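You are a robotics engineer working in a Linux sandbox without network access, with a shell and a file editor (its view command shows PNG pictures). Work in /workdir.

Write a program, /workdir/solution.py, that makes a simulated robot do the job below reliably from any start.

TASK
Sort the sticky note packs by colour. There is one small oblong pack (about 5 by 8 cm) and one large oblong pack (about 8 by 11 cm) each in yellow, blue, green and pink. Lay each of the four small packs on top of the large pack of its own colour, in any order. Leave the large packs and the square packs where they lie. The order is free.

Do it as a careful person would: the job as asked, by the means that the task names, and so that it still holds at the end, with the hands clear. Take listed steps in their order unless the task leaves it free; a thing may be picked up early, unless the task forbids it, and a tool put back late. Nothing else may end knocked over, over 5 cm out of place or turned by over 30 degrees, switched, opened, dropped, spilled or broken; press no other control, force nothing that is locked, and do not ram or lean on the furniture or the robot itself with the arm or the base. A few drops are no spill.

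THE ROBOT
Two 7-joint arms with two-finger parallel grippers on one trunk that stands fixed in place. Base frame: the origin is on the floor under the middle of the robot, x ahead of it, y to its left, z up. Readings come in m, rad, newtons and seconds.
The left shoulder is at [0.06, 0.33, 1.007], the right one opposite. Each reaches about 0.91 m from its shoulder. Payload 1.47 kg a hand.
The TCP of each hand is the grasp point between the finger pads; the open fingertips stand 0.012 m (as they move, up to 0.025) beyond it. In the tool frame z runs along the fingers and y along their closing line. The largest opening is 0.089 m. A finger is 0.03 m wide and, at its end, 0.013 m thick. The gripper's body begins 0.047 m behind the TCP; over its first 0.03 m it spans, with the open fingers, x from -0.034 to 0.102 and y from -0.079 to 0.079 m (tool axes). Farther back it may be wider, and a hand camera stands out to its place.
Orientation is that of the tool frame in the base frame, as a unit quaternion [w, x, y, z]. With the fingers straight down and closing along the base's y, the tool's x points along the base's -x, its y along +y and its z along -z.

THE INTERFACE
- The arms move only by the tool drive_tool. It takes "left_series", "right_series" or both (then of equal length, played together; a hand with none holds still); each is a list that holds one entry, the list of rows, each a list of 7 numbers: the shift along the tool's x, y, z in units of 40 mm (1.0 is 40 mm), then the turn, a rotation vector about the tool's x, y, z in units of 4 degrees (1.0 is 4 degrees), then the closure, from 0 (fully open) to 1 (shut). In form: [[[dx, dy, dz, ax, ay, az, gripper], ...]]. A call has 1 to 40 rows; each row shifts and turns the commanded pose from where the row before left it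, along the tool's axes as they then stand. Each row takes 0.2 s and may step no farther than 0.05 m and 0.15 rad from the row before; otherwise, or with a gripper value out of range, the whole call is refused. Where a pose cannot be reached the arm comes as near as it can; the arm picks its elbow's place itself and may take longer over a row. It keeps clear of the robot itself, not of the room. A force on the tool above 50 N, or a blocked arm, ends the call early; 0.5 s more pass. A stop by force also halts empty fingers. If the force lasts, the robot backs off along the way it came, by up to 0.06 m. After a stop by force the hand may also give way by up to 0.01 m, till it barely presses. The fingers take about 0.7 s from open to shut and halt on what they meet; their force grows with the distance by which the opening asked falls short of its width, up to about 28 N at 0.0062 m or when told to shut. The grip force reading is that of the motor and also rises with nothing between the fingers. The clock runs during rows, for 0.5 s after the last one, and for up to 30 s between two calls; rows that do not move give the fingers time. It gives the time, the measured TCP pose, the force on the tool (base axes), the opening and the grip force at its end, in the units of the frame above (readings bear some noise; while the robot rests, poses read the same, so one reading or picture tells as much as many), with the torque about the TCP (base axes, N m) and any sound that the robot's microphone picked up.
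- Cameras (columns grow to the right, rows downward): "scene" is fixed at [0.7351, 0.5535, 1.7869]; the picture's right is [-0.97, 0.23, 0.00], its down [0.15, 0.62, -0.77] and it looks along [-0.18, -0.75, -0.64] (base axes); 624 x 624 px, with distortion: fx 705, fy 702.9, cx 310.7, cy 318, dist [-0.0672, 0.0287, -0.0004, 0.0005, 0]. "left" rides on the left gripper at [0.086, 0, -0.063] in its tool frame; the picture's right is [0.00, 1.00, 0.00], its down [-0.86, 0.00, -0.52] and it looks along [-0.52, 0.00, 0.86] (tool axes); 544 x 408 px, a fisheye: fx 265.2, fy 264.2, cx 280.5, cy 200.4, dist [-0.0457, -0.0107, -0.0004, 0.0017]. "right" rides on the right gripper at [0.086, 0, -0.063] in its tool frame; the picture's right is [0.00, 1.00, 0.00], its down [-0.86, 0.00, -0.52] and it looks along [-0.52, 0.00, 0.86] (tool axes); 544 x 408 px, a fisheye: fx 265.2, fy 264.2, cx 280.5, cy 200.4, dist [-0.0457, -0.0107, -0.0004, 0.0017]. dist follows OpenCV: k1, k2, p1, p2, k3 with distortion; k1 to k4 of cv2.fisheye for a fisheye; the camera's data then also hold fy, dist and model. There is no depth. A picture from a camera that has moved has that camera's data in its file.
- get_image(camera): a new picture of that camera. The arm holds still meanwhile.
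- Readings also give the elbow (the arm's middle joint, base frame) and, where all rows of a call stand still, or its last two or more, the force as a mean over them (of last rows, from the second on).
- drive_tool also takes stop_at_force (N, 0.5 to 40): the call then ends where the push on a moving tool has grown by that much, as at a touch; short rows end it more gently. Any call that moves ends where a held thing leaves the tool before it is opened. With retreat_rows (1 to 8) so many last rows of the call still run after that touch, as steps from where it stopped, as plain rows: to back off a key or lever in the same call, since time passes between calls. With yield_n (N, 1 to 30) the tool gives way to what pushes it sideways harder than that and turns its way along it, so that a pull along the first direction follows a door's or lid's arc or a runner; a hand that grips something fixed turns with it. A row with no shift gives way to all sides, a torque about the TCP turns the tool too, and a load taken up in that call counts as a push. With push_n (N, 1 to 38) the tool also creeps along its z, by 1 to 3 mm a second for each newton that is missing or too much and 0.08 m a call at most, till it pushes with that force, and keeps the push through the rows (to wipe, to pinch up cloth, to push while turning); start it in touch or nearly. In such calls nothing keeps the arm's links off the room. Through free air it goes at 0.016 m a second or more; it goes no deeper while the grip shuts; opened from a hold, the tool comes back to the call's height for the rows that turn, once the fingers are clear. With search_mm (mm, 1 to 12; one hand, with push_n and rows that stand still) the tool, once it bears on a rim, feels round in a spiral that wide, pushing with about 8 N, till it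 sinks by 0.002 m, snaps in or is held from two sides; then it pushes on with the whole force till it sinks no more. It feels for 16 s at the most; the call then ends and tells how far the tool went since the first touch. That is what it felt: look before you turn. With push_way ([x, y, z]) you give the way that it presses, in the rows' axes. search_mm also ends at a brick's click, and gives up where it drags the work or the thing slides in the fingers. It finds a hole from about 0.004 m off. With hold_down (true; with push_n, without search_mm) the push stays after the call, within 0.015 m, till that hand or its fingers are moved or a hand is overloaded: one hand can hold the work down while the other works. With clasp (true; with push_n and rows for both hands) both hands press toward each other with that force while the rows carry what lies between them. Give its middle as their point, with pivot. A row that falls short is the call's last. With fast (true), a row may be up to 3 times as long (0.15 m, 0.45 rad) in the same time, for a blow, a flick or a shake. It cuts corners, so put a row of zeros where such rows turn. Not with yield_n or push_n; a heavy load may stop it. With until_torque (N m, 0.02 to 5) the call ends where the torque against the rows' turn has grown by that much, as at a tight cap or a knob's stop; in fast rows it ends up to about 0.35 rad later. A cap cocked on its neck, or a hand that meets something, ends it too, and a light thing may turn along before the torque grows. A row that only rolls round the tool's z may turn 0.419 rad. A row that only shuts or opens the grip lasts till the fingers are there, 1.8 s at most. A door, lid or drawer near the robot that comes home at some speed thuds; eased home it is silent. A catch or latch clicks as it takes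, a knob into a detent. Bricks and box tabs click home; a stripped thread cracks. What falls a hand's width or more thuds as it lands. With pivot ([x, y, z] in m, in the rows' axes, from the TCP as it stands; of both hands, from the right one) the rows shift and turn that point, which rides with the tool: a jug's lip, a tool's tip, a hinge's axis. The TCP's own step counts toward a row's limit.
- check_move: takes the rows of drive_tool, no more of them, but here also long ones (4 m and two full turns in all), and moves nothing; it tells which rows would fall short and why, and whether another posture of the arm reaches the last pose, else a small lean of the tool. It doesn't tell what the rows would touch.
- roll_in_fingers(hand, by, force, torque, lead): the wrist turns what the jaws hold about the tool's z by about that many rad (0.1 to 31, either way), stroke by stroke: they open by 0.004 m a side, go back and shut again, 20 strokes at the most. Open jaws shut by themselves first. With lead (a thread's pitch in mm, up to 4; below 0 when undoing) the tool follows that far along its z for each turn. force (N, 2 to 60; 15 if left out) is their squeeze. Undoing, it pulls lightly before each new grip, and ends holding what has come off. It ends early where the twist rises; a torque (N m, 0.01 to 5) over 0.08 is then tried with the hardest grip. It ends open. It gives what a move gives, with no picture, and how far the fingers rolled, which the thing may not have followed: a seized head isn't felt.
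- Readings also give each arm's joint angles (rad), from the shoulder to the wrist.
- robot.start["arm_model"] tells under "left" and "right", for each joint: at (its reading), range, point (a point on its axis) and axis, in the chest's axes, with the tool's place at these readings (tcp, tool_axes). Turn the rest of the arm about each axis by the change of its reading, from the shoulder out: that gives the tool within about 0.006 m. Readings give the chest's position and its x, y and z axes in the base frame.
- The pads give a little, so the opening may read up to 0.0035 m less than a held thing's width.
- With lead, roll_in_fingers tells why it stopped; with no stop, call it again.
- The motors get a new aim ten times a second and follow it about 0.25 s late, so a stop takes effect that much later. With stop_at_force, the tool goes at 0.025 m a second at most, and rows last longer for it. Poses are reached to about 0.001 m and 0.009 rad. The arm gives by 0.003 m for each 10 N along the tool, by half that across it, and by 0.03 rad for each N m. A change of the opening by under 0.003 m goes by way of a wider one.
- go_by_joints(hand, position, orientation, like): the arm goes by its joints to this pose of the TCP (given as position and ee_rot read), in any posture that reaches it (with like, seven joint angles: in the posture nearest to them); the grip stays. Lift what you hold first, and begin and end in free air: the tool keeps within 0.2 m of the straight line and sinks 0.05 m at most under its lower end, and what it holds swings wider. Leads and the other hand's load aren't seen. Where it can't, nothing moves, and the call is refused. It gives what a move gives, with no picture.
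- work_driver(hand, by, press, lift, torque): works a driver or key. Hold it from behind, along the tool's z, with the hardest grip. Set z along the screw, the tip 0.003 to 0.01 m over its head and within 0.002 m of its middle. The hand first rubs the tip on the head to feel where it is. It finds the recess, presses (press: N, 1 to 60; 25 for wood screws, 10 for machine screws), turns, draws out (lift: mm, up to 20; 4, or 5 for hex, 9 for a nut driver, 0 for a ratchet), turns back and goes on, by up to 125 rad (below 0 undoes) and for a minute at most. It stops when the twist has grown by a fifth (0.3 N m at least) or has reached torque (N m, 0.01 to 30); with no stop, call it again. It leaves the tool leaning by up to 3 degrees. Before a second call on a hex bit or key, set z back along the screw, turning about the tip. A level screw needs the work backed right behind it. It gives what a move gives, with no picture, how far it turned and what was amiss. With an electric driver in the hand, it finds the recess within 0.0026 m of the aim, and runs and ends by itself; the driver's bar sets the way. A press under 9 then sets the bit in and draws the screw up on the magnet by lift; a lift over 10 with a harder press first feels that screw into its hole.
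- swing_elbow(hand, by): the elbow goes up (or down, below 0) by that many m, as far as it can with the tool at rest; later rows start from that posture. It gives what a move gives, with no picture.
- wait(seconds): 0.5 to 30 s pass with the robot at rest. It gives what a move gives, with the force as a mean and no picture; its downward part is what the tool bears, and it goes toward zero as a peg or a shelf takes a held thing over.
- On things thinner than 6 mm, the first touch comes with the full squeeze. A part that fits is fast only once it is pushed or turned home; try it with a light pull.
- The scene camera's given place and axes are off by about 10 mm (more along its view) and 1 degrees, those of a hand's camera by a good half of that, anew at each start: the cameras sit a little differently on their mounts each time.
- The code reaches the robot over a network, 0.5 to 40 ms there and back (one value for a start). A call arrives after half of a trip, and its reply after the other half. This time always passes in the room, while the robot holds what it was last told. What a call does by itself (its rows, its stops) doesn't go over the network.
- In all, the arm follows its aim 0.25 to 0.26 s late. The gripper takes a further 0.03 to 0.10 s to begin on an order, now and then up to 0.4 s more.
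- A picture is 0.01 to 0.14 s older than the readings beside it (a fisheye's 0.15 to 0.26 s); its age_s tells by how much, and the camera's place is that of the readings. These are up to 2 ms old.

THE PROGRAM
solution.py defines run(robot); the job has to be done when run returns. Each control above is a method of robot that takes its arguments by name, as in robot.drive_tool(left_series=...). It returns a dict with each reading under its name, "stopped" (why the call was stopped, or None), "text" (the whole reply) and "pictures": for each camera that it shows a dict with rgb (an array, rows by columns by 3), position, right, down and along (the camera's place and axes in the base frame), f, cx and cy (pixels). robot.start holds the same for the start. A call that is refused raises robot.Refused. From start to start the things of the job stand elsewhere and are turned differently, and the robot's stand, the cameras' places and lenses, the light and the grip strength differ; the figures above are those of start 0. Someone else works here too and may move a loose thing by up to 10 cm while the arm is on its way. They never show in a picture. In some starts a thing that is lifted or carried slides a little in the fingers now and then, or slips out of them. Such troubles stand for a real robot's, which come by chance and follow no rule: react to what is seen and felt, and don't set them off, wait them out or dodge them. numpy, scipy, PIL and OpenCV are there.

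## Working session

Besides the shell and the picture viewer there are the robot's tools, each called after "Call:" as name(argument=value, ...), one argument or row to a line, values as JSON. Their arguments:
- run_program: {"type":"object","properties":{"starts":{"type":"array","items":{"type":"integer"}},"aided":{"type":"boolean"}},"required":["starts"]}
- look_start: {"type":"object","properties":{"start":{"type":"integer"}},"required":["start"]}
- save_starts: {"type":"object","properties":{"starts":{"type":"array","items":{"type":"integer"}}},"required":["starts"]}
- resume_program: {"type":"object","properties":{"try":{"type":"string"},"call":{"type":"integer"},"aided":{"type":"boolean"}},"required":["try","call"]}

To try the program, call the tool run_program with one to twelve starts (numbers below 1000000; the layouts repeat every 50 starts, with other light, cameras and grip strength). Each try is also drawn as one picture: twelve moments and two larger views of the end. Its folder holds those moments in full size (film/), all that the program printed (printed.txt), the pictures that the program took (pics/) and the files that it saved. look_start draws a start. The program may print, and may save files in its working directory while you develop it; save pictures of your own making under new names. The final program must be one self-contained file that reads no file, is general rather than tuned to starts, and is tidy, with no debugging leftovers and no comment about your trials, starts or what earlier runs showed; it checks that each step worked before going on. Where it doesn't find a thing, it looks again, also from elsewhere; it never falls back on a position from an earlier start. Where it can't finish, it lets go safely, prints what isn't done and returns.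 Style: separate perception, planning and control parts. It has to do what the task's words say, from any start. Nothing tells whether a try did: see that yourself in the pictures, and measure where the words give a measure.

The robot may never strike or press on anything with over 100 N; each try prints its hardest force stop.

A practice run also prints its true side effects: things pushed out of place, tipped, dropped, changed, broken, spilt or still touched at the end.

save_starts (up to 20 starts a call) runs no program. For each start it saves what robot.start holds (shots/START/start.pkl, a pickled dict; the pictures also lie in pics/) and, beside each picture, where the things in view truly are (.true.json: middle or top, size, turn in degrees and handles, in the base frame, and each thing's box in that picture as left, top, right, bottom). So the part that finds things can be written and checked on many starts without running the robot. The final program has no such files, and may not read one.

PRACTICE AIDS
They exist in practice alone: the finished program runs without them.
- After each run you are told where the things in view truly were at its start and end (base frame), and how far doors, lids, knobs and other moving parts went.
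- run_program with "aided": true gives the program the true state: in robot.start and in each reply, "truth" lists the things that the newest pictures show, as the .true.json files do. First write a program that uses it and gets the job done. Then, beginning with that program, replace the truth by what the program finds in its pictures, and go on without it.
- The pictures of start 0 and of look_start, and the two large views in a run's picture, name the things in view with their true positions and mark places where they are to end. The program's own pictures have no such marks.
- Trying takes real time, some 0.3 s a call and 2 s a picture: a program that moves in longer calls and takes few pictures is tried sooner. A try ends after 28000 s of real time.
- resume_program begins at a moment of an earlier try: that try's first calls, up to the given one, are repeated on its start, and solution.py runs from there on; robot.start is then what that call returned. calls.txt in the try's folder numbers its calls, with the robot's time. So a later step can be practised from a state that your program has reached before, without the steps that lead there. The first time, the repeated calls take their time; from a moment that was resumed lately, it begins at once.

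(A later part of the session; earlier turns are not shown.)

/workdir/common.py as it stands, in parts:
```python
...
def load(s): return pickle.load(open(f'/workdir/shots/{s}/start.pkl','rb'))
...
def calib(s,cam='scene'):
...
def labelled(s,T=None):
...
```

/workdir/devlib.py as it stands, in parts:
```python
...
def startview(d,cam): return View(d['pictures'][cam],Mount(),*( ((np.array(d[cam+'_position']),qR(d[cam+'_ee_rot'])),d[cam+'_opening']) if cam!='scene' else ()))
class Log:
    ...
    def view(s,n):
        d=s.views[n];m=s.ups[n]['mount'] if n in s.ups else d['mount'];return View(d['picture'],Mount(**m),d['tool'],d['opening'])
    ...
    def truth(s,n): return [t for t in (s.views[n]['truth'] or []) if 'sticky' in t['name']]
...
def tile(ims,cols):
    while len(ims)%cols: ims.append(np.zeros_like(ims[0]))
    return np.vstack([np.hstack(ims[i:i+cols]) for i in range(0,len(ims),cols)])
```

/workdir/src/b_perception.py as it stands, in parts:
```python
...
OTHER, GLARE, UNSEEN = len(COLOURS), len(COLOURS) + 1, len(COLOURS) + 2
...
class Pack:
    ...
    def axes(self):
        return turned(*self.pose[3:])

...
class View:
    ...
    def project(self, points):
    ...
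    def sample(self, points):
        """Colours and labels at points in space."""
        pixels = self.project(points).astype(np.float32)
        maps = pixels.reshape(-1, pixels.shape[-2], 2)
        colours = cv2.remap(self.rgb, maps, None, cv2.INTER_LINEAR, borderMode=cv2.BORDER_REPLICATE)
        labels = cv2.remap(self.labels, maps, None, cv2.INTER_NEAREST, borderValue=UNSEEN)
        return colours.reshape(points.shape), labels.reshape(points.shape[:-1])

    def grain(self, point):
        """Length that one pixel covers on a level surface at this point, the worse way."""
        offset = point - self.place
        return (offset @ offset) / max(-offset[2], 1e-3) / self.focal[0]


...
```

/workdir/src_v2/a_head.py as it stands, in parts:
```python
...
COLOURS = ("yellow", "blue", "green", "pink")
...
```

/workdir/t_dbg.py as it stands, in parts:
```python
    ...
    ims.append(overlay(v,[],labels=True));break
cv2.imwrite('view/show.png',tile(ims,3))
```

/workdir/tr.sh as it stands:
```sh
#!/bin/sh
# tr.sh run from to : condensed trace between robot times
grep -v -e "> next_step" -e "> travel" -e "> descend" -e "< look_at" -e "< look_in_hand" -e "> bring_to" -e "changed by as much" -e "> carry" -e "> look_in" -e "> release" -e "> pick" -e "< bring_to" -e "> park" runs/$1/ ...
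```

```bash
cd /workdir && ./tr.sh 014_start58 440 720 | cut -c1-200 | head -130
```

```text
 445.1 c319  < next_step Transfer(left L40 p[ 0.  0. -9.] op0.08222369678982627 c0.8 [0.525 0.602 0.9206|12 0 -40] spot=None)
 448.9 c324  update view#52 n=13 smy:3/-0/1 sqy:3/-0/0 sqy:151/-0/25 lay:1/-0/0
 448.9 c324  < next_step Transfer(left L40 p[ 0.  0. -9.] op0.08222369678982627 c0.8 [0.519 0.605 0.9206|13 0 -40] spot=None)
 453.5 c327   < descend -0.0012
 460.3 c334    update view#53 n=12 smb:1/-0/-0 sqy:4/-0/0 sqb:1/-0/0 lab:3/-0/1 lay:1/-0/0 smy:5/-9/-5
 460.3 c334  > lay_down(left, yellow, [0.674 0.406 0.9396|-24 0 0])
 467.2 c339  > check_stack(yellow, 0.0100)
 467.2 c339   > look_at([0.674 0.406], 0.2000, aside=0.0900)
 469.9 c343   update view#54 n=13 smy:3/-0/-0 smb:1/-0/-0 sqy:4/-0/-0 sqb:1/-0/0 lab:3/-0/1
 469.9 c343  < check_stack True
 469.9 c343 < sort None cpu62
 469.9 c343 > check_stack(yellow, 0.0200)
 469.9 c343  > look_at([0.674 0.406], 0.2000, aside=0.0900)
 472.2 c347  update view#55 n=13 smy:3/0/0 smb:1/-0/-0 sqy:3/-0/0 sqb:1/-0/0 lab:3/-0/1
 472.2 c347 < check_stack True
 472.2 c347 > check_stack(blue, 0.0200)
 472.2 c347  > look_at([0.689 0.275], 0.2000, aside=0.0900)
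 475.2 c351  update view#56 n=13 smy:3/-1/-0 smb:1/-0/-0 sqy:3/-0/0 lab:3/-0/1
 475.2 c351 < check_stack True
 475.2 c351 > check_stack(green, 0.0200)
 475.2 c351  > look_at([0.687 0.139], 0.2000, aside=0.0900)
 483.8 c359  update view#57 n=13 smb:2/-1/-0 smg:3/-0/1 smy:3/-1/-0 sqp:4/-0/-0 lap:4/-0/-0 sqb:1/-0/0 lab:4/-0/0 lag:1/-0/0
 483.8 c359 < check_stack True
 483.8 c359 > sort(pink)
 483.8 c360  > look_at([0.212 0.708], height=0.2000)
 494.3 c365  update view#59 n=13 sqp:4/-0/0
 494.3 c365  > recover(view#59, pink, [0.212 0.708])
 494.3 c365  < recover False
 494.3 c365  > look_at([0.596 0.077], height=0.2700)
 504.0 c372  update view#60 n=13 smg:3/-0/1 smb:2/-1/-0 sqp:4/-0/-0 lap:2/-0/0 sqb:1/-0/0 sqg:3/-0/-0 lab:4/-0/0 lag:1/-0/0
 504.0 c372  > recover(view#60, pink, [0.596 0.077])
 504.0 c372  < recover False
 504.0 c372  > look_at([0.602 0.316], height=0.2700)
 508.7 c376  update view#61 n=13 smg:3/-0/1 smy:3/-1/-0 smb:2/-1/-0 lap:2/-0/0 sqy:3/-0/0 lay:1/-0/0 sqg:3/-0/-0 sqp:151/-0/1 sqb:2/-0/0 lab:4/-0/0 lag:1/-0/0
 508.7 c376  > recover(view#61, pink, [0.602 0.316])
 508.7 c376  < recover False
 508.7 c376  > look_at([0.607 0.556], height=0.2700)
 515.1 c381  update view#62 n=13 smb:2/-1/-0 sqb:2/-0/0 sqy:3/-0/0 lay:1/-0/0 lab:4/-0/0
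 515.1 c381  > recover(view#62, pink, [0.607 0.556])
 515.1 c381  < recover False
 515.1 c381  > look_at([0.613 0.796], height=0.2700)
 519.7 c386  update view#63 n=13 sqy:1/-0/-0
 519.7 c386  > recover(view#63, pink, [0.613 0.796])
 519.7 c386  < recover False
 519.7 c386  > look_at([0.373 0.802], height=0.2700)
 523.1 c390  update view#64 n=13 sqp:4/-0/0 sqy:1/-0/0
 523.1 c390  > recover(view#64, pink, [0.373 0.802])
 523.1 c390  < recover False
 523.1 c390  > look_at([0.133 0.808], height=0.2700)
 527.2 c395  update view#65 n=13 sqp:4/-0/0
 527.2 c395  > recover(view#65, pink, [0.133 0.808])
 527.2 c395  < recover False
 527.2 c395 < sort None cpu9
 527.2 c395 > check_stack(yellow, 0.0200)
 527.2 c395  > look_at([0.674 0.406], 0.2000, aside=0.0900)
 533.4 c400  update view#66 n=13 smy:3/-0/-0 smb:2/-1/-0 sqb:2/-0/0 sqy:4/-0/0 lab:4/-0/0
 533.4 c400 < check_stack True
 533.4 c400 > check_stack(blue, 0.0200)
 533.4 c400  > look_at([0.689 0.276], 0.2000, aside=0.0900)
 536.5 c404  update view#67 n=13 smy:4/-1/-0 smg:3/-0/1 smb:1/-0/-0 sqy:4/-0/0 lay:1/-0/0 lab:3/-0/1 lag:1/-0/0
 536.5 c404 < check_stack True
 536.5 c404 > check_stack(green, 0.0200)
 536.5 c404  > look_at([0.687 0.139], 0.2000, aside=0.0900)
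 547.6 c416  update view#68 n=13 smg:3/-0/1 smb:2/-1/-1 smy:4/-1/-0 sqb:1/-0/0 lap:4/-0/0 sqp:4/-0/-0 lab:4/-0/0 lag:1/-0/-0
 547.6 c416 < check_stack True
 547.6 c416 > sort(pink)
 547.6 c417  > look_at([0.211 0.708], height=0.2000)
 565.6 c429  update view#70 n=13 sqp:4/-0/0
 565.6 c429  > recover(view#70, pink, [0.211 0.708])
 565.6 c429  < recover False
 565.6 c429  > look_at([0.596 0.077], height=0.2700)
 574.1 c435  update view#71 n=13 smg:3/-0/1 smb:2/-1/-1 lap:2/-0/0 sqg:3/-0/-0 sqp:4/-0/-0 sqb:1/-0/0 lab:4/-0/0 lag:1/-0/-0
 574.1 c435  > recover(view#71, pink, [0.596 0.077])
 574.1 c435  < recover True
 574.1 c435  < next_step Transfer(left L40 p[ 0.  0. -9.] op0.078 c0.2 [0.596 0.019 0.9302|-93 -0 -39] spot=None)
 581.5 c440  update view#72 n=14 smp:149/-1/-0 lap:2/-0/-0
 581.5 c440  < next_step Transfer(left L40 p[ 0.  0. -9.] op0.078 c0.2 [0.597 0.018 0.9303|-93 0 -40] spot=None)
 587.3 c443   < descend -0.0000
 591.7 c447  < pick RAISED the fingers did not close on the pack
 591.7 c447  < next_step Transfer(left L40 p[-8.  0. -9.] op0.078 c0.5 [0.597 0.026 0.9303|-93 0 -40] spot=None)
 594.5 c451  update view#73 n=14 smp:151/-0/0 lap:2/-0/-0
 594.5 c451  < next_step Transfer(left L40 p[-8.  0. -9.] op0.078 c0.5 [0.593 0.027 0.9306|-93 0 -40] spot=None)
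 600.8 c454   < descend -0.0002
 605.3 c458  < pick RAISED the fingers did not close on the pack
 605.3 c458  < next_step Transfer(left L45 p[ 0.  0. -9.] op0.078 c0.3 [0.592 0.019 0.9305|-93 0 -45] spot=None)
 608.0 c462  update view#74 n=14 smp:153/-1/0 lap:2/-0/0
 608.0 c462  < next_step Transfer(left L40 p[ 0.  0. -9.] op0.078 c0.2 [0.587 0.021 0.9304|-93 0 -40] spot=None)
 614.3 c465   < descend -0.0005
 618.8 c469  < pick RAISED the fingers did not close on the pack
 618.8 c469  < next_step Transfer(left L40 p[-8.  0. -9.] op0.078 c0.5 [0.587 0.029 0.9305|-93 0 -40] spot=None)
 621.7 c473  update view#75 n=14 smp:154/-1/0 lap:2/-0/-0
 621.7 c473  < next_step Transfer(left L40 p[-8.  0. -9.] op0.078 c0.5 [0.585 0.029 0.9305|-93 0 -40] spot=None)
 627.8 c476   < descend -0.0002
 632.3 c480  < pick RAISED the fingers did not close on the pack
 632.3 c480  < next_step Transfer(left L45 p[ 0.  0. -9.] op0.078 c0.3 [0.585 0.021 0.9304|-93 0 -45] spot=None)
 635.0 c484  update view#76 n=14 smp:153/-0/0 lap:2/-0/0
 635.0 c484  < next_step Transfer(left L40 p[-8.  0. -9.] op0.078 c0.5 [0.586 0.029 0.9306|-93 0 -40] spot=None)
 641.2 c487   < descend -0.0006
 645.7 c491  < pick RAISED the fingers did not close on the pack
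 645.7 c491  < next_step Transfer(left L45 p[ 0.  0. -9.] op0.078 c0.3 [0.586 0.021 0.9306|-93 0 -45] spot=None)
 648.4 c495  update view#77 n=14 smp:157/-1/-0 lap:2/-0/-0
 648.4 c495  < next_step Transfer(left L40 p[ 0.  0. -9.] op0.078 c0.2 [0.580 0.022 0.9305|-93 0 -40] spot=None)
 655.4 c498   < descend -0.0005
 659.8 c502  < pick RAISED the fingers did not close on the pack
 659.8 c502  < next_step Transfer(left L40 p[-8.  0. -9.] op0.078 c0.5 [0.580 0.030 0.9305|-93 0 -40] spot=None)
 662.6 c506  update view#78 n=14 smp:158/-0/-0 lap:2/-0/-0
 662.6 c506  < next_step Transfer(left L40 p[ 0.  0. -9.] op0.078 c0.2 [0.580 0.021 0.9306|-93 0 -40] spot=None)
 668.3 c509   < descend -0.0002
 672.9 c513  < pick RAISED the fingers did not close on the pack
 672.9 c513  < next_step Transfer(left L40 p[-8.  0. -9.] op0.078 c0.5 [0.580 0.029 0.9306|-93 0 -40] spot=None)
 675.8 c517  update view#79 n=14 smp:157/-1/-0 lap:2/-0/-0
 675.8 c517  < next_step Transfer(left L40 p[-8.  0. -9.] op0.078 c0.5 [0.581 0.029 0.9305|-93 0 -40] spot=None)
 682.9 c520   < descend -0.0005
 687.4 c524  < pick RAISED the fingers did not close on the pack
 687.4 c524  < next_step Transfer(left L45 p[ 0.  0. -9.] op0.078 c0.3 [0.581 0.021 0.9305|-93 0 -45] spot=None)
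 690.3 c528  update view#80 n=14 smp:156/-1/-0 lap:2/-0/-0
 690.3 c528  < next_step Transfer(left L45 p[ 0.  0. -9.] op0.078 c0.3 [0.582 0.021 0.9304|-93 0 -45] spot=None)
 697.5 c531   < descend -0.0001
 702.1 c535  < pick RAISED the fingers did not close on the pack
 702.1 c535  < next_step Transfer(left L40 p[ 0.  0. -9.] op0.08222369678982627 c0.5 [0.582 0.021 0.9304|-82 0 -40] spot=None)
 705.2 c539  update view#81 n=14 lap:2/-0/-0
 705.2 c539  > look_at([0.582 0.021], height=0.2000, aside=0.0000)
 710.5 c544  update view#82 n=13 smg:3/-0/1 smb:2/-1/-1 sqb:1/-0/0 lap:2/-0/-0 lab:4/-0/0 lag:1/-0/-0 sqp:2/-0/-0
 710.5 c544  > recover(view#82, pink, [0.582 0.021])
 710.5 c544  < recover False
 710.5 c544  > look_at([0.582 0.021], height=0.2000, aside=0.1000)
 715.3 c548  update view#83 n=13 smg:4/-1/0 smb:2/-1/-1 sqp:2/-0/-0 sqg:3/-0/1 lap:4/-0/0 sqb:2/-0/0 lab:4/-0/0 lag:2/-0/0
 715.3 c548  > recover(view#83, pink, [0.582 0.021])
 715.3 c548  < recover False
 715.3 c548  > look_at([0.582 0.021], height=0.2000, aside=-0.1000)
```

```bash
cd /workdir && ls shots | sort -n | tr '\n' ' '; cat t_detect.py; cat common.py
```

```text
0 1 2 3 4 5 6 7 8 9 10 11 12 13 14 15 16 17 18 19 20 21 22 23 24 25 26 27 28 29 from devlib import *
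for s in map(int,sys.argv[1:]):
    d=load(s);T=labelled(s);out=f'{s}:';seen=set();t0=time.time()
    for cam in ['scene','left','right']:
        v=startview(d,cam)
        F=detect_packs(v,0.93);bad=[];es=[]
        for f in F:
            p=f.pack;m=min(T,key=lambda t:np.hypot(*(p.xy-t['centre'][:2]))+(.03 if t['colour']!=p.colour else 0));e=np.hypot(*(p.xy-m['centre'][:2]))
            if e<.07 and (m['kind'],m['colour'])==(p.kind,p.colour): es.append(e);seen.add((p.kind,p.colour))
            elif p.kind!='square' or (e<.04): bad.append(f"{p.kind[:2]}-{p.colour[0]}{p.xy.round(2)}a{f.agreement:.2f}")
        out+=f" {cam[0]}{len(F)} {bad or ''}"
        if cam=='scene': cv2.imwrite(f'view/det{s}.png',overlay(v,[f.pack for f in F],labels=True))
    print(out,[k[0]+c[0] for k in('small','large') for c in COLOURS if (k,c) not in seen],f'{time.time()-t0:.0f}s')
import json,pickle,numpy as np
def load(s): return pickle.load(open(f'/workdir/shots/{s}/start.pkl','rb'))
SZ={(0.109,0.079):'Lp',(0.108,0.079):'Lg',(0.111,0.079):'Lb',(0.104,0.079):'Ly',(0.079,0.059):'sp',(0.079,0.055):'sb'}
def truth(s):
    th={}
    for c in ['scene','left','right']:
        for t in json.load(open(f'/workdir/shots/{s}/pics/000_{c}.true.json'))['things']:
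            th[(t['name'],tuple(t['centre']))]=t
    return list(th.values())
import cv2
from scipy.optimize import least_squares
from scipy.spatial.transform import Rotation as Rot
def camR(p): 
    R=np.array([p['right'],p['down'],p['along']]).T; u,_,v=np.linalg.svd(R); return u@v
def proj(p,X,R=None,t=None):
    R=camR(p) if R is None else R; t=np.array(p['position']) if t is None else t
    c=(np.atleast_2d(X)-t)@R; d=p['dist']
    if p['model']=='fisheye':
        r=np.hypot(c[:,0],c[:,1]); th=np.arctan2(r,c[:,2]); td=th*(1+d[0]*th**2+d[1]*th**4+d[2]*th**6+d[3]*th**8)
        x=c[:,0]/r*td;y=c[:,1]/r*td
    else:
        a=c[:,0]/c[:,2];b=c[:,1]/c[:,2];r2=a*a+b*b;k=1+d[0]*r2+d[1]*r2**2+d[4]*r2**3
        x=a*k+2*d[2]*a*b+d[3]*(r2+2*a*a);y=b*k+d[2]*(r2+2*b*b)+2*d[3]*a*b
    return np.c_[x*p['f']+p['cx'],y*p['fy']+p['cy']]
def corners(t):
    a=np.radians(t['yaw']);R=Rot.from_euler('z',a).as_matrix()
    s=np.array([[i,j,k] for i in(-1,1) for j in(-1,1) for k in(-1,1)])*np.array(t['size'])/2
    return s@R.T+t['centre']
def calib(s,cam='scene'):
    p=load(s)['pictures'][cam];T=[t for t in json.load(open(f'/workdir/shots/{s}/pics/000_{cam}.true.json'))['things'] if 'sticky' in t['name'] and t['tilt']==0 and min(t['box'])>0 and max(t['box'])<623]
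    R0=camR(p);t0=np.array(p['position'])
    def res(x):
        R=Rot.from_rotvec(x[:3]).as_matrix()@R0;o=[]
        for t in T:
            u=proj(p,corners(t),R,t0+x[3:]);o+=list(np.r_[u.min(0),u.max(0)]-t['box'])
        return np.r_[o,x[:3]/.02*.3,x[3:]/.015*.3]
    r=least_squares(res,np.zeros(6),loss='soft_l1')
    return p,Rot.from_rotvec(r.x[:3]).as_matrix()@R0,t0+r.x[3:],r
def shelf(s):
    T=truth(s);b=[t for t in T if t['size'][:2]==[0.079,0.055]][0]
    ang=round((b['yaw']+18)/45)*45
    R=Rot.from_euler('z',ang,degrees=True).as_matrix()
    o=np.r_[b['centre'][:2],0]-R@np.array([0.749,0.516,0])
    return R,o
SQ={(.565,.149):'green',(.633,.267):'blue',(.635,.019):'pink',(.438,.709):'green',(.419,.832):'pink',(.691,.55):'yellow',(.428,.959):'blue',(.55,.9):'yellow'}
def labelled(s,T=None):
    R,o=shelf(s);out=[]
    for t in (truth(s) if T is None else T):
        if 'sticky' not in t['name']: continue
        t=dict(t);k=t['name'].split()[0];p=R.T@(np.array(t['centre'])-o);t['kind']=k;t['shelf']=p
        n=SZ.get(tuple(t['size'][:2]))
        if k=='square': t['colour']=SQ[min(SQ,key=lambda q:np.hypot(q[0]-p[0],q[1]-p[1]))]
        elif n: t['colour']={'p':'pink','g':'green','b':'blue','y':'yellow'}[n[1]]
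        else: t['colour']='green' if p[0]>.62 else 'yellow'
        out.append(t)
    return out
```

Call:
save_starts(
  starts=[100,101,102,103,104,105,106,107,108,109,110,111,112,113,114,115,116,117,118,119],
)

```text
shots/100: start.pkl, pics/000_scene.true.json, pics/000_right.true.json, pics/000_left.true.json
shots/101: start.pkl, pics/000_scene.true.json, pics/000_right.true.json, pics/000_left.true.json
shots/102: start.pkl, pics/000_scene.true.json, pics/000_right.true.json, pics/000_left.true.json
shots/103: start.pkl, pics/000_scene.true.json, pics/000_right.true.json, pics/000_left.true.json
shots/104: start.pkl, pics/000_scene.true.json, pics/000_right.true.json, pics/000_left.true.json
shots/105: start.pkl, pics/000_scene.true.json, pics/000_right.true.json, pics/000_left.true.json
shots/106: start.pkl, pics/000_scene.true.json, pics/000_right.true.json, pics/000_left.true.json
shots/107: start.pkl, pics/000_scene.true.json, pics/000_right.true.json, pics/000_left.true.json
shots/108: start.pkl, pics/000_scene.true.json, pics/000_right.true.json, pics/000_left.true.json
shots/109: start.pkl, pics/000_scene.true.json, pics/000_right.true.json, pics/000_left.true.json
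shots/110: start.pkl, pics/000_scene.true.json, pics/000_right.true.json, pics/000_left.true.json
shots/111: start.pkl, pics/000_scene.true.json, pics/000_right.true.json, pics/000_left.true.json
shots/112: start.pkl, pics/000_scene.true.json, pics/000_right.true.json, pics/000_left.true.json
shots/113: start.pkl, pics/000_scene.true.json, pics/000_right.true.json, pics/000_left.true.json
shots/114: start.pkl, pics/000_scene.true.json, pics/000_right.true.json, pics/000_left.true.json
shots/115: start.pkl, pics/000_scene.true.json, pics/000_right.true.json, pics/000_left.true.json
shots/116: start.pkl, pics/000_scene.true.json, pics/000_right.true.json, pics/000_left.true.json
shots/117: start.pkl, pics/000_scene.true.json, pics/000_right.true.json, pics/000_left.true.json
shots/118: start.pkl, pics/000_scene.true.json, pics/000_right.true.json, pics/000_left.true.json
shots/119: start.pkl, pics/000_scene.true.json, pics/000_right.true.json, pics/000_left.true.json
```

Call:
save_starts(
  starts=[50,51,58,59,62,63,64,65,66,67,68,69,70,71,72,73,74,78,79,61],
)

```text
shots/50: start.pkl, pics/000_scene.true.json, pics/000_right.true.json, pics/000_left.true.json
shots/51: start.pkl, pics/000_scene.true.json, pics/000_right.true.json, pics/000_left.true.json
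shots/58: start.pkl, pics/000_scene.true.json, pics/000_right.true.json, pics/000_left.true.json
shots/59: start.pkl, pics/000_scene.true.json, pics/000_right.true.json, pics/000_left.true.json
shots/62: start.pkl, pics/000_scene.true.json, pics/000_right.true.json, pics/000_left.true.json
shots/63: start.pkl, pics/000_scene.true.json, pics/000_right.true.json, pics/000_left.true.json
shots/64: start.pkl, pics/000_scene.true.json, pics/000_right.true.json, pics/000_left.true.json
shots/65: start.pkl, pics/000_scene.true.json, pics/000_right.true.json, pics/000_left.true.json
shots/66: start.pkl, pics/000_scene.true.json, pics/000_right.true.json, pics/000_left.true.json
shots/67: start.pkl, pics/000_scene.true.json, pics/000_right.true.json, pics/000_left.true.json
shots/68: start.pkl, pics/000_scene.true.json, pics/000_right.true.json, pics/000_left.true.json
shots/69: start.pkl, pics/000_scene.true.json, pics/000_right.true.json, pics/000_left.true.json
shots/70: start.pkl, pics/000_scene.true.json, pics/000_right.true.json, pics/000_left.true.json
shots/71: start.pkl, pics/000_scene.true.json, pics/000_right.true.json, pics/000_left.true.json
shots/72: start.pkl, pics/000_scene.true.json, pics/000_right.true.json, pics/000_left.true.json
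shots/73: start.pkl, pics/000_scene.true.json, pics/000_right.true.json, pics/000_left.true.json
shots/74: start.pkl, pics/000_scene.true.json, pics/000_right.true.json, pics/000_left.true.json
shots/78: start.pkl, pics/000_scene.true.json, pics/000_right.true.json, pics/000_left.true.json
shots/79: start.pkl, pics/000_scene.true.json, pics/000_right.true.json, pics/000_left.true.json
shots/61: start.pkl, pics/000_scene.true.json, pics/000_right.true.json, pics/000_left.true.json
```

Call:
save_starts(
  starts=[120,121,122,123,124,125,126,127,128,129,150,151,152,153,154,155,156,157,158,159],
)

```text
shots/120: start.pkl, pics/000_scene.true.json, pics/000_right.true.json, pics/000_left.true.json
shots/121: start.pkl, pics/000_scene.true.json, pics/000_right.true.json, pics/000_left.true.json
shots/122: start.pkl, pics/000_scene.true.json, pics/000_right.true.json, pics/000_left.true.json
shots/123: start.pkl, pics/000_scene.true.json, pics/000_right.true.json, pics/000_left.true.json
shots/124: start.pkl, pics/000_scene.true.json, pics/000_right.true.json, pics/000_left.true.json
shots/125: start.pkl, pics/000_scene.true.json, pics/000_right.true.json, pics/000_left.true.json
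shots/126: start.pkl, pics/000_scene.true.json, pics/000_right.true.json, pics/000_left.true.json
shots/127: start.pkl, pics/000_scene.true.json, pics/000_right.true.json, pics/000_left.true.json
shots/128: start.pkl, pics/000_scene.true.json, pics/000_right.true.json, pics/000_left.true.json
shots/129: start.pkl, pics/000_scene.true.json, pics/000_right.true.json, pics/000_left.true.json
shots/150: start.pkl, pics/000_scene.true.json, pics/000_right.true.json, pics/000_left.true.json
shots/151: start.pkl, pics/000_scene.true.json, pics/000_right.true.json, pics/000_left.true.json
shots/152: start.pkl, pics/000_scene.true.json, pics/000_right.true.json, pics/000_left.true.json
shots/153: start.pkl, pics/000_scene.true.json, pics/000_right.true.json, pics/000_left.true.json
shots/154: start.pkl, pics/000_scene.true.json, pics/000_right.true.json, pics/000_left.true.json
shots/155: start.pkl, pics/000_scene.true.json, pics/000_right.true.json, pics/000_left.true.json
shots/156: start.pkl, pics/000_scene.true.json, pics/000_right.true.json, pics/000_left.true.json
shots/157: start.pkl, pics/000_scene.true.json, pics/000_right.true.json, pics/000_left.true.json
shots/158: start.pkl, pics/000_scene.true.json, pics/000_right.true.json, pics/000_left.true.json
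shots/159: start.pkl, pics/000_scene.true.json, pics/000_right.true.json, pics/000_left.true.json
```

Call:
save_starts(
  starts=[160,161,162,163,164,165,166,167,168,169,170,171,172,173,174,175,176,177,178,179],
)

```text
shots/160: start.pkl, pics/000_scene.true.json, pics/000_right.true.json, pics/000_left.true.json
shots/161: start.pkl, pics/000_scene.true.json, pics/000_right.true.json, pics/000_left.true.json
shots/162: start.pkl, pics/000_scene.true.json, pics/000_right.true.json, pics/000_left.true.json
shots/163: start.pkl, pics/000_scene.true.json, pics/000_right.true.json, pics/000_left.true.json
shots/164: start.pkl, pics/000_scene.true.json, pics/000_right.true.json, pics/000_left.true.json
shots/165: start.pkl, pics/000_scene.true.json, pics/000_right.true.json, pics/000_left.true.json
shots/166: start.pkl, pics/000_scene.true.json, pics/000_right.true.json, pics/000_left.true.json
shots/167: start.pkl, pics/000_scene.true.json, pics/000_right.true.json, pics/000_left.true.json
shots/168: start.pkl, pics/000_scene.true.json, pics/000_right.true.json, pics/000_left.true.json
shots/169: start.pkl, pics/000_scene.true.json, pics/000_right.true.json, pics/000_left.true.json
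shots/170: start.pkl, pics/000_scene.true.json, pics/000_right.true.json, pics/000_left.true.json
shots/171: start.pkl, pics/000_scene.true.json, pics/000_right.true.json, pics/000_left.true.json
shots/172: start.pkl, pics/000_scene.true.json, pics/000_right.true.json, pics/000_left.true.json
shots/173: start.pkl, pics/000_scene.true.json, pics/000_right.true.json, pics/000_left.true.json
shots/174: start.pkl, pics/000_scene.true.json, pics/000_right.true.json, pics/000_left.true.json
shots/175: start.pkl, pics/000_scene.true.json, pics/000_right.true.json, pics/000_left.true.json
shots/176: start.pkl, pics/000_scene.true.json, pics/000_right.true.json, pics/000_left.true.json
shots/177: start.pkl, pics/000_scene.true.json, pics/000_right.true.json, pics/000_left.true.json
shots/178: start.pkl, pics/000_scene.true.json, pics/000_right.true.json, pics/000_left.true.json
shots/179: start.pkl, pics/000_scene.true.json, pics/000_right.true.json, pics/000_left.true.json
```

```bash
cd /workdir && cat > t_expo.py <<'E'
from devlib import *
rows=[]
for s in sorted(map(int,os.listdir('shots'))):
    d=load(s);T=labelled(s);out=[]
    for cam in ['scene','left','right']:
        v=startview(d,cam);good=tot=0;bright=[]
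        if cam=='scene':
            p,R,t,_=calib(s);v.axes=R;v.place=t
        for t in T:
            pts=np.array([[t['centre'][0]+a,t['centre'][1]+b,t['centre'][2]+.005] for a in(-.01,0,.01) for b in (-.01,0,.01)])
            if v.grain(pts[4])>(0.003 if cam!='scene' else 1) or (pts[4]-v.place)@v.axes[:,2]<0.03: continue
            lab=v.sample(pts[None])[1][0]
            if (lab==UNSEEN).any(): continue
            own=(lab==COLOURS.index(t['colour'])).mean();gl=(lab==GLARE).mean()
            if own+gl<.5: continue
            tot+=1;good+=own>.7
        out.append((good,tot))
    rows.append((s,out))
    if any(g<t for g,t in out[1:]) or out[0][1]-out[0][0]>2 or out[0][1]<10: print(s,out)
print(len(rows))
E
export OMP_NUM_THREADS=1 OPENBLAS_NUM_THREADS=1; python3 t_expo.py
```

```text
3 [(np.int64(12), 14), (np.int64(2), 4), (np.int64(1), 1)]Traceback (most recent call last):
  File "/workdir/t_expo.py", line 8, in <module>
    p,R,t,_=calib(s);v.axes=R;v.place=t
            ~~~~~^^^
  File "/workdir/common.py", line 30, in calib
    p=load(s)['pictures'][cam];T=[t for t in json.load(open(f'/workdir/shots/{s}/pics/000_{cam}.true.json'))['things'] if 'sticky' in t['name'] and t['tilt']==0 and min(t['box'])>0 and max(t['box'])<623]
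                                                                                                                                                                         ~^^^^^^^
KeyError: 'box'
```

```bash
cd /workdir && sed -i "s/and t\['tilt'\]==0 and min/and t['tilt']==0 and 'box' in t and min/" common.py && sed -i 's/good+=own>.7/good+=int(own>.7)/' t_expo.py && export OMP_NUM_THREADS=1 OPENBLAS_NUM_THREADS=1; python3 t_expo.py
```

```text
3 [(12, 14), (2, 4), (1, 1)]
9 [(13, 13), (4, 5), (2, 2)]
13 [(11, 13), (2, 3), (2, 2)]
14 [(9, 9), (2, 2), (0, 0)]
20 [(13, 13), (5, 6), (2, 2)]
28 [(13, 13), (3, 4), (2, 2)]
58 [(14, 14), (1, 5), (2, 2)]
65 [(10, 11), (0, 2), (2, 2)]
78 [(13, 13), (5, 6), (2, 2)]
111 [(10, 12), (1, 3), (2, 2)]
112 [(12, 12), (6, 7), (2, 2)]
121 [(12, 13), (3, 4), (5, 5)]
125 [(6, 12), (0, 0), (4, 4)]
163 [(13, 13), (7, 7), (1, 2)]
170 [(10, 10), (5, 6), (5, 5)]
173 [(11, 12), (2, 3), (2, 2)]
178 [(9, 11), (4, 6), (2, 2)]
110
```

```bash
cd /workdir && cat > t_m.py <<'E'
from devlib import *
ims=[]
for s in map(int,sys.argv[2:]):
    d=load(s);ims.append(cv2.resize(d['pictures'][sys.argv[1]]['rgb'][:,:,::-1].copy(),(544,408) if sys.argv[1]!='scene' else (500,500)));cv2.putText(ims[-1],str(s),(5,20),0,.7,(0,0,255),2)
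cv2.imwrite('view/show.png',tile(ims,3))
E
python3 t_m.py left 3 58 65 111 178 13 && cp view/show.png view/a.png && python3 t_m.py scene 3 58 65 111 178 125
```

```text
(no output)
```

View /workdir/view/a.png

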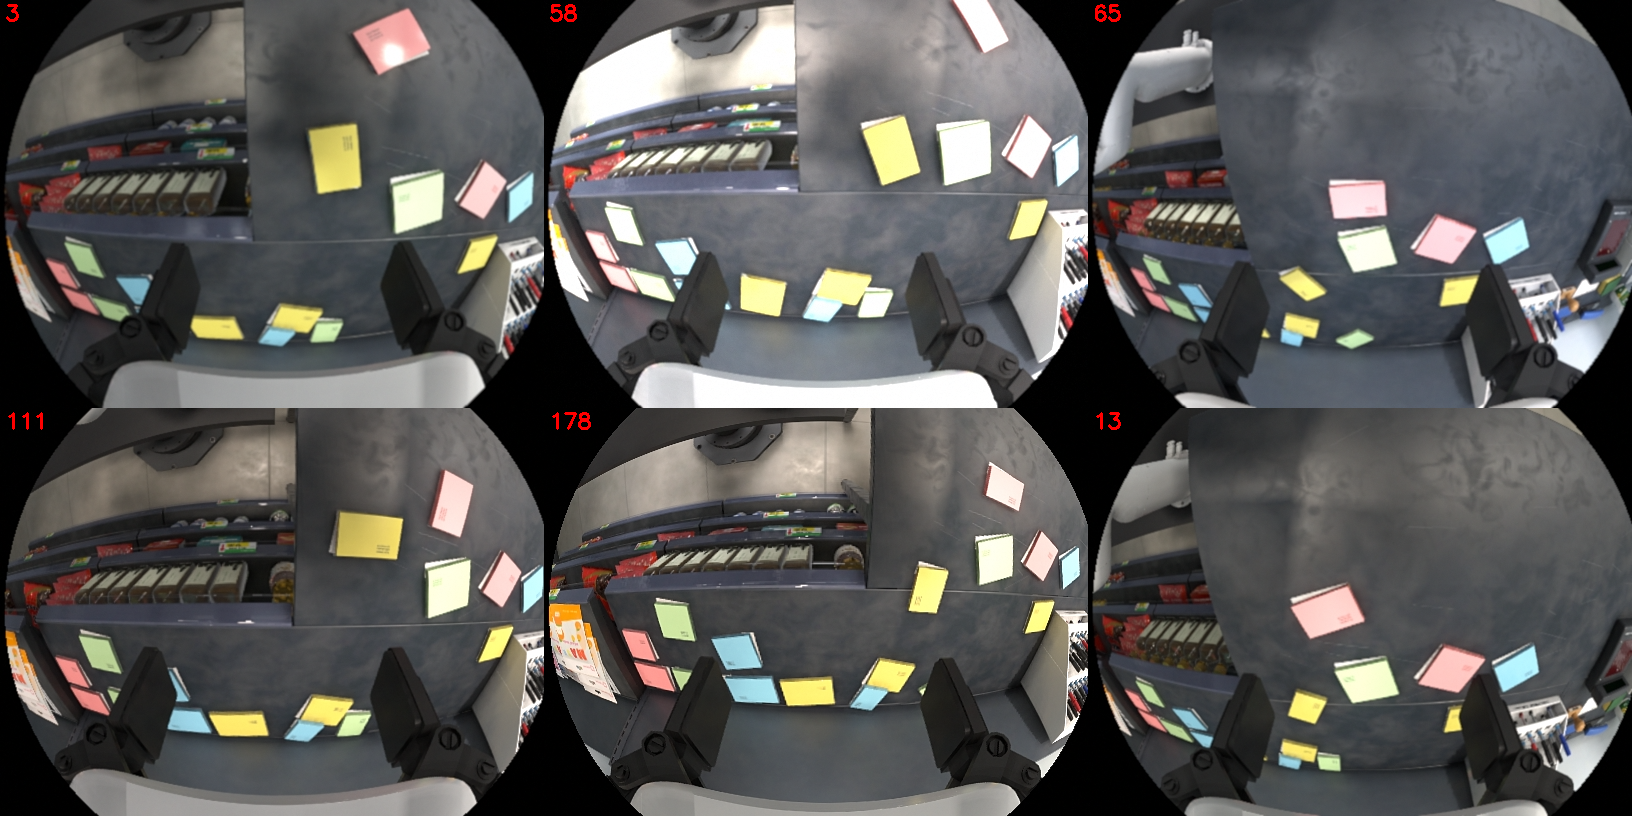

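View /workdir/view/show.png

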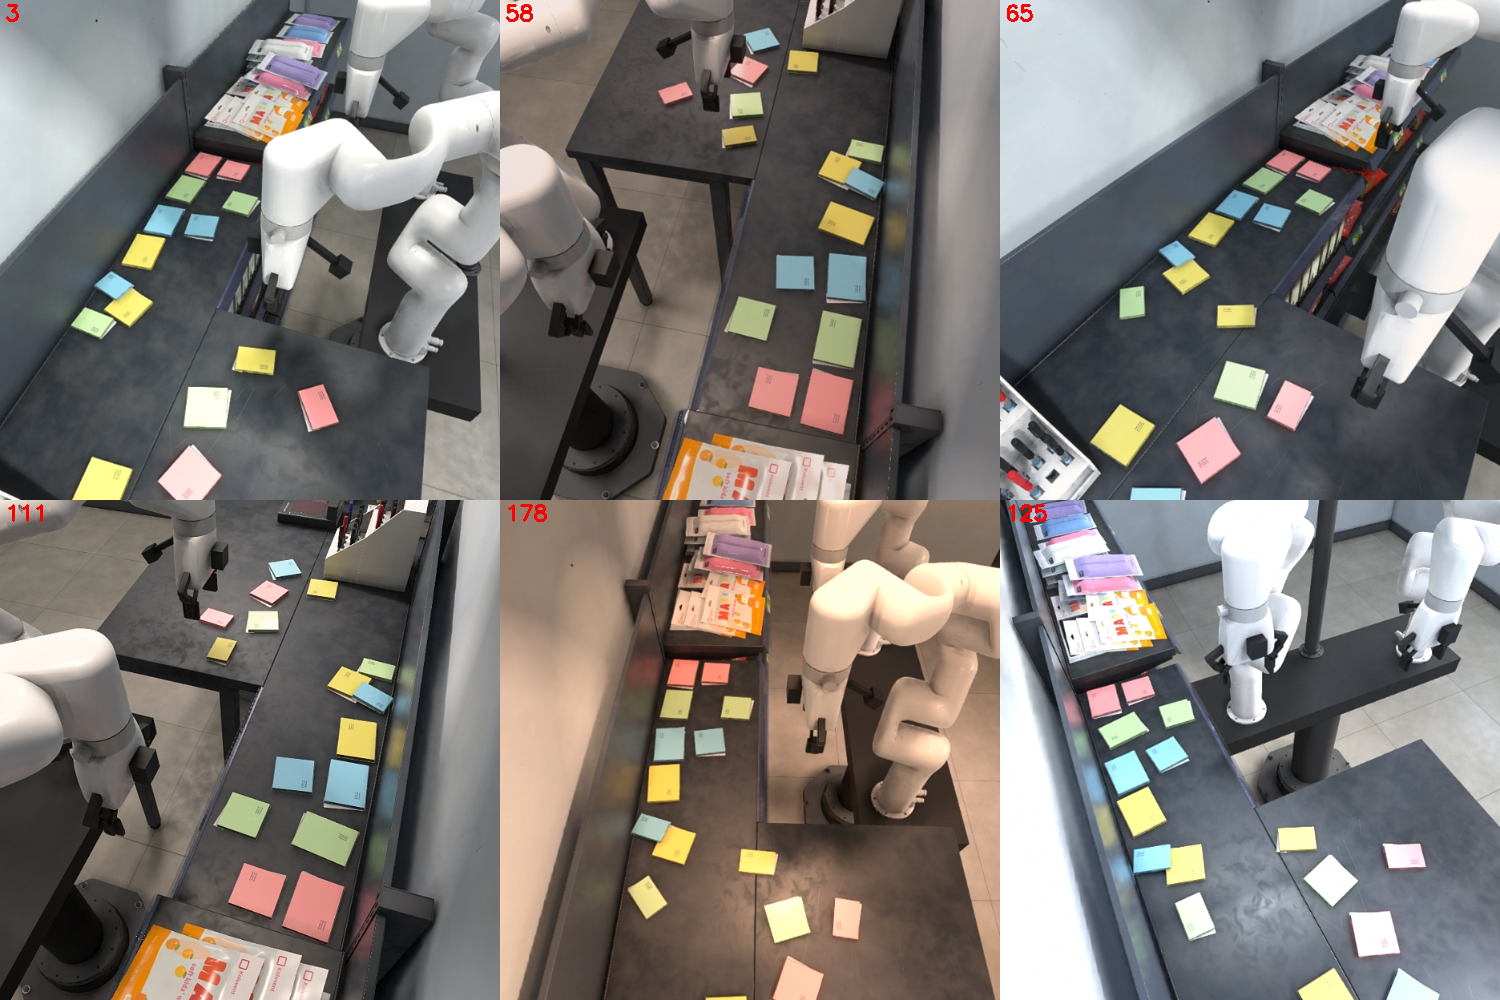

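```bash
cd /workdir && cat > t_z.py <<'E'
from devlib import *
lg=Log('014_start58')
P={'pink s':(0.204,0.717),'yel s':(0.392,0.604),'green q':(0.388,0.709),'pink q':(0.369,0.832),'green s':(0.693,0.617),'blue q':(0.378,0.959)}
ims=[]
for n,k in [(59,'pink s'),(11,'pink s'),(13,'pink s'),(70,'pink s'),(11,'yel s'),(14,'yel s'),(14,'green q'),(64,'green q'),(64,'pink q'),(12,'green s'),(64,'blue q'),(14,'blue q')]:
    v=lg.view(n);u=np.int32(v.project(np.r_[P[k],.93]))
    im=cv2.getRectSubPix(lg.views[n]['picture']['rgb'][:,:,::-1].copy(),(110,110),(float(u[0]),float(u[1])))
    im=cv2.resize(im,None,fx=3.4,fy=3.4,interpolation=cv2.INTER_NEAREST);cv2.putText(im,f'{n} {k}',(5,20),0,.6,(0,0,255),2);ims.append(im)
cv2.imwrite('view/show.png',tile(ims,4))
E
python3 t_z.py
```

```text
(no output)
```

View /workdir/view/show.png

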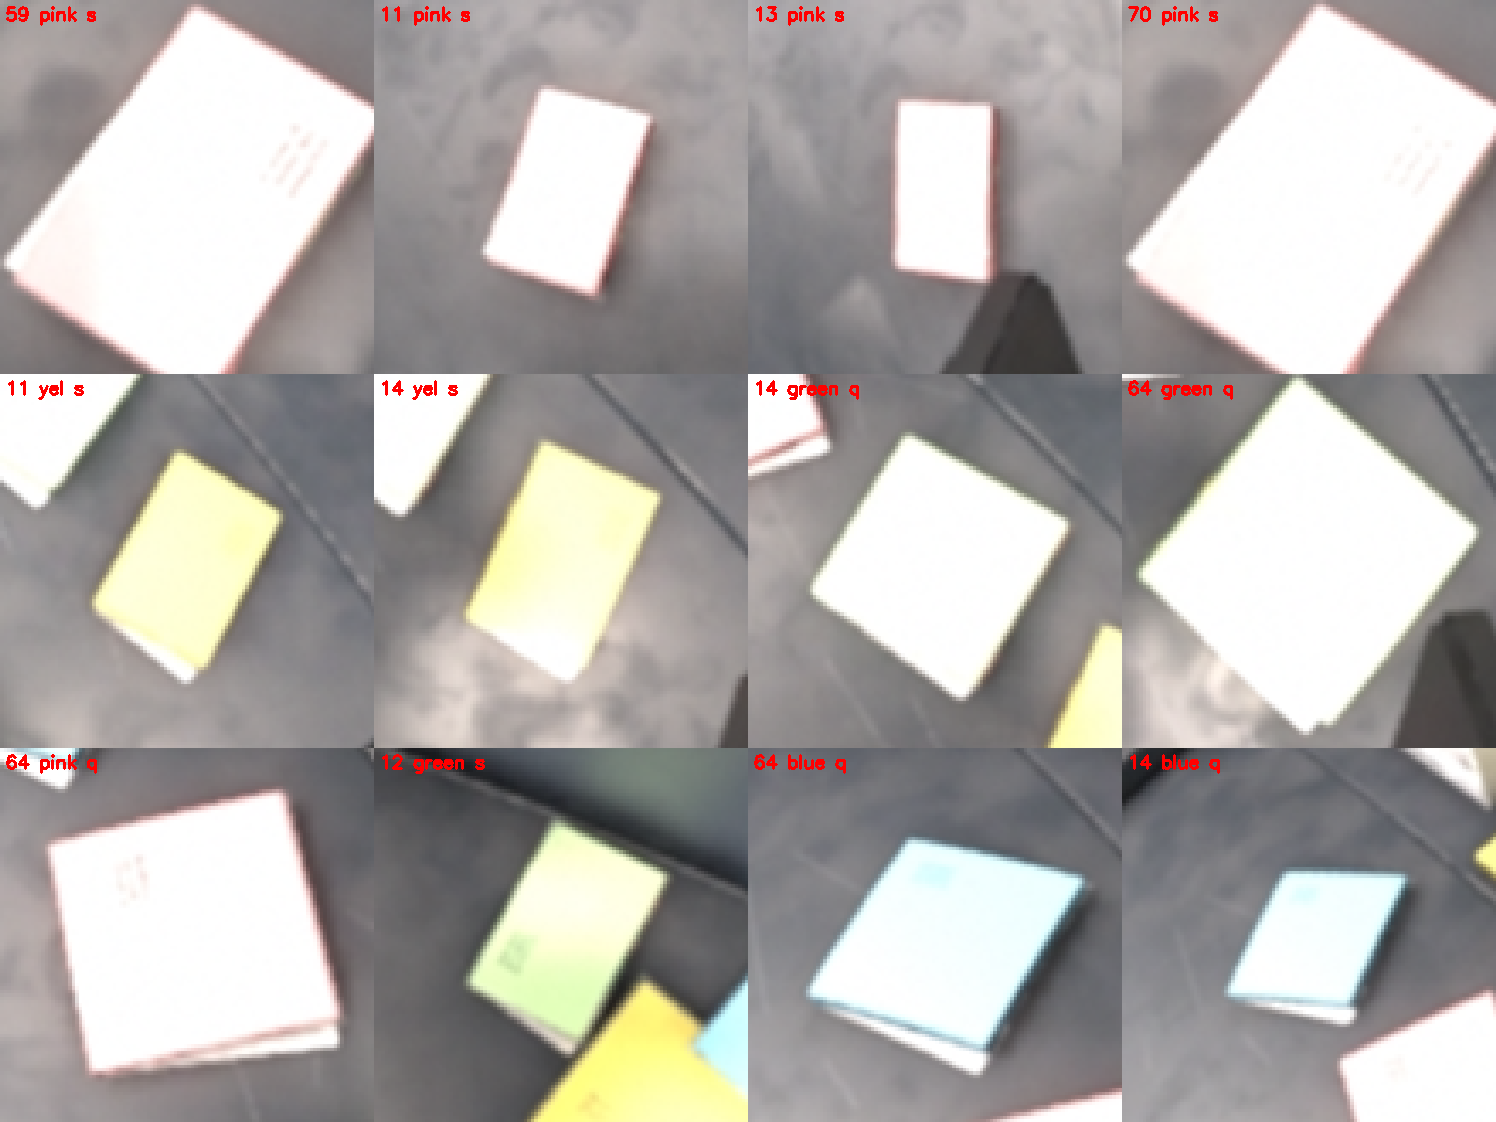

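```bash
cd /workdir && python3 - <<'E'
from devlib import *
import collections
lg=Log('014_start58')
print(lg.truth(11))
c=collections.Counter()
for s in range(30):
    for t in labelled(s): c[(t['kind'],t['colour'],tuple(t['size']))]+=1
for k in sorted(c): print(k,c[k])
print([r for r in sorted(os.listdir('runs')) if os.path.exists(f'runs/{r}/log.pkl')])
E
```

```text
[{'name': 'small sticky note pack', 'centre': [0.392, 0.604, 0.925], 'size': [0.084, 0.054, 0.01], 'yaw': -157.0, 'tilt': 0, 'foot_top_z': [0.92, 0.93]}, {'name': 'large sticky note pack', 'centre': [0.673, 0.406, 0.925], 'size': [0.104, 0.079, 0.01], 'yaw': -14.0, 'tilt': 0, 'foot_top_z': [0.92, 0.93]}, {'name': 'small sticky note pack', 'centre': [0.699, 0.516, 0.933], 'size': [0.079, 0.055, 0.01], 'yaw': -18.0, 'tilt': 6, 'foot_top_z': [0.923, 0.942]}, {'name': 'large sticky note pack', 'centre': [0.688, 0.272, 0.925], 'size': [0.111, 0.079, 0.01], 'yaw': -86.0, 'tilt': 0, 'foot_top_z': [0.92, 0.93]}, {'name': 'small sticky note pack', 'centre': [0.693, 0.617, 0.925], 'size': [0.084, 0.054, 0.01], 'yaw': -4.0, 'tilt': 0, 'foot_top_z': [0.92, 0.93]}, {'name': 'large sticky note pack', 'centre': [0.686, 0.138, 0.925], 'size': [0.108, 0.079, 0.01], 'yaw': -93.0, 'tilt': 0, 'foot_top_z': [0.92, 0.93]}, {'name': 'small sticky note pack', 'centre': [0.204, 0.717, 0.925], 'size': [0.079, 0.059, 0.01], 'yaw': -144.0, 'tilt': 0, 'foot_top_z': [0.92, 0.93]}, {'name': 'large sticky note pack', 'centre': [0.682, 0.019, 0.925], 'size': [0.109, 0.079, 0.01], 'yaw': -94.0, 'tilt': 0, 'foot_top_z': [0.92, 0.93]}, {'name': 'square sticky note pack', 'centre': [0.388, 0.709, 0.925], 'size': [0.079, 0.084, 0.01], 'yaw': -73.0, 'tilt': 0, 'foot_top_z': [0.92, 0.93]}]
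('large', 'blue', (0.111, 0.079, 0.01)) 30
('large', 'green', (0.108, 0.079, 0.01)) 30
('large', 'pink', (0.109, 0.079, 0.01)) 30
('large', 'yellow', (0.104, 0.079, 0.01)) 30
('small', 'blue', (0.079, 0.055, 0.01)) 30
('small', 'green', (0.084, 0.054, 0.01)) 30
('small', 'pink', (0.079, 0.059, 0.01)) 30
('small', 'yellow', (0.084, 0.054, 0.01)) 30
('square', 'blue', (0.079, 0.084, 0.01)) 2
('square', 'blue', (0.083, 0.079, 0.01)) 19
('square', 'green', (0.079, 0.084, 0.01)) 18
('square', 'green', (0.079, 0.085, 0.01)) 29
('square', 'pink', (0.084, 0.079, 0.01)) 30
('square', 'yellow', (0.084, 0.079, 0.01)) 11
['003_start1', '004_start1', '005_start26', '006_start1', '006_start18', '006_start3', '006_start9', '007_start3', '008_start1', '008_start14', '008_start17', '008_start25', '008_start26', '008_start9', '011_start12', '011_start18', '011_start20', '011_start3', '012_start1', '012_start12', '012_start14', '012_start17', '012_start20', '012_start9', '013_start52', '013_start55', '013_start60', '013_start75', '013_start76', '013_start77', '014_start53', '014_start54', '014_start56', '014_start57', '014_start58', '014_start61']
```

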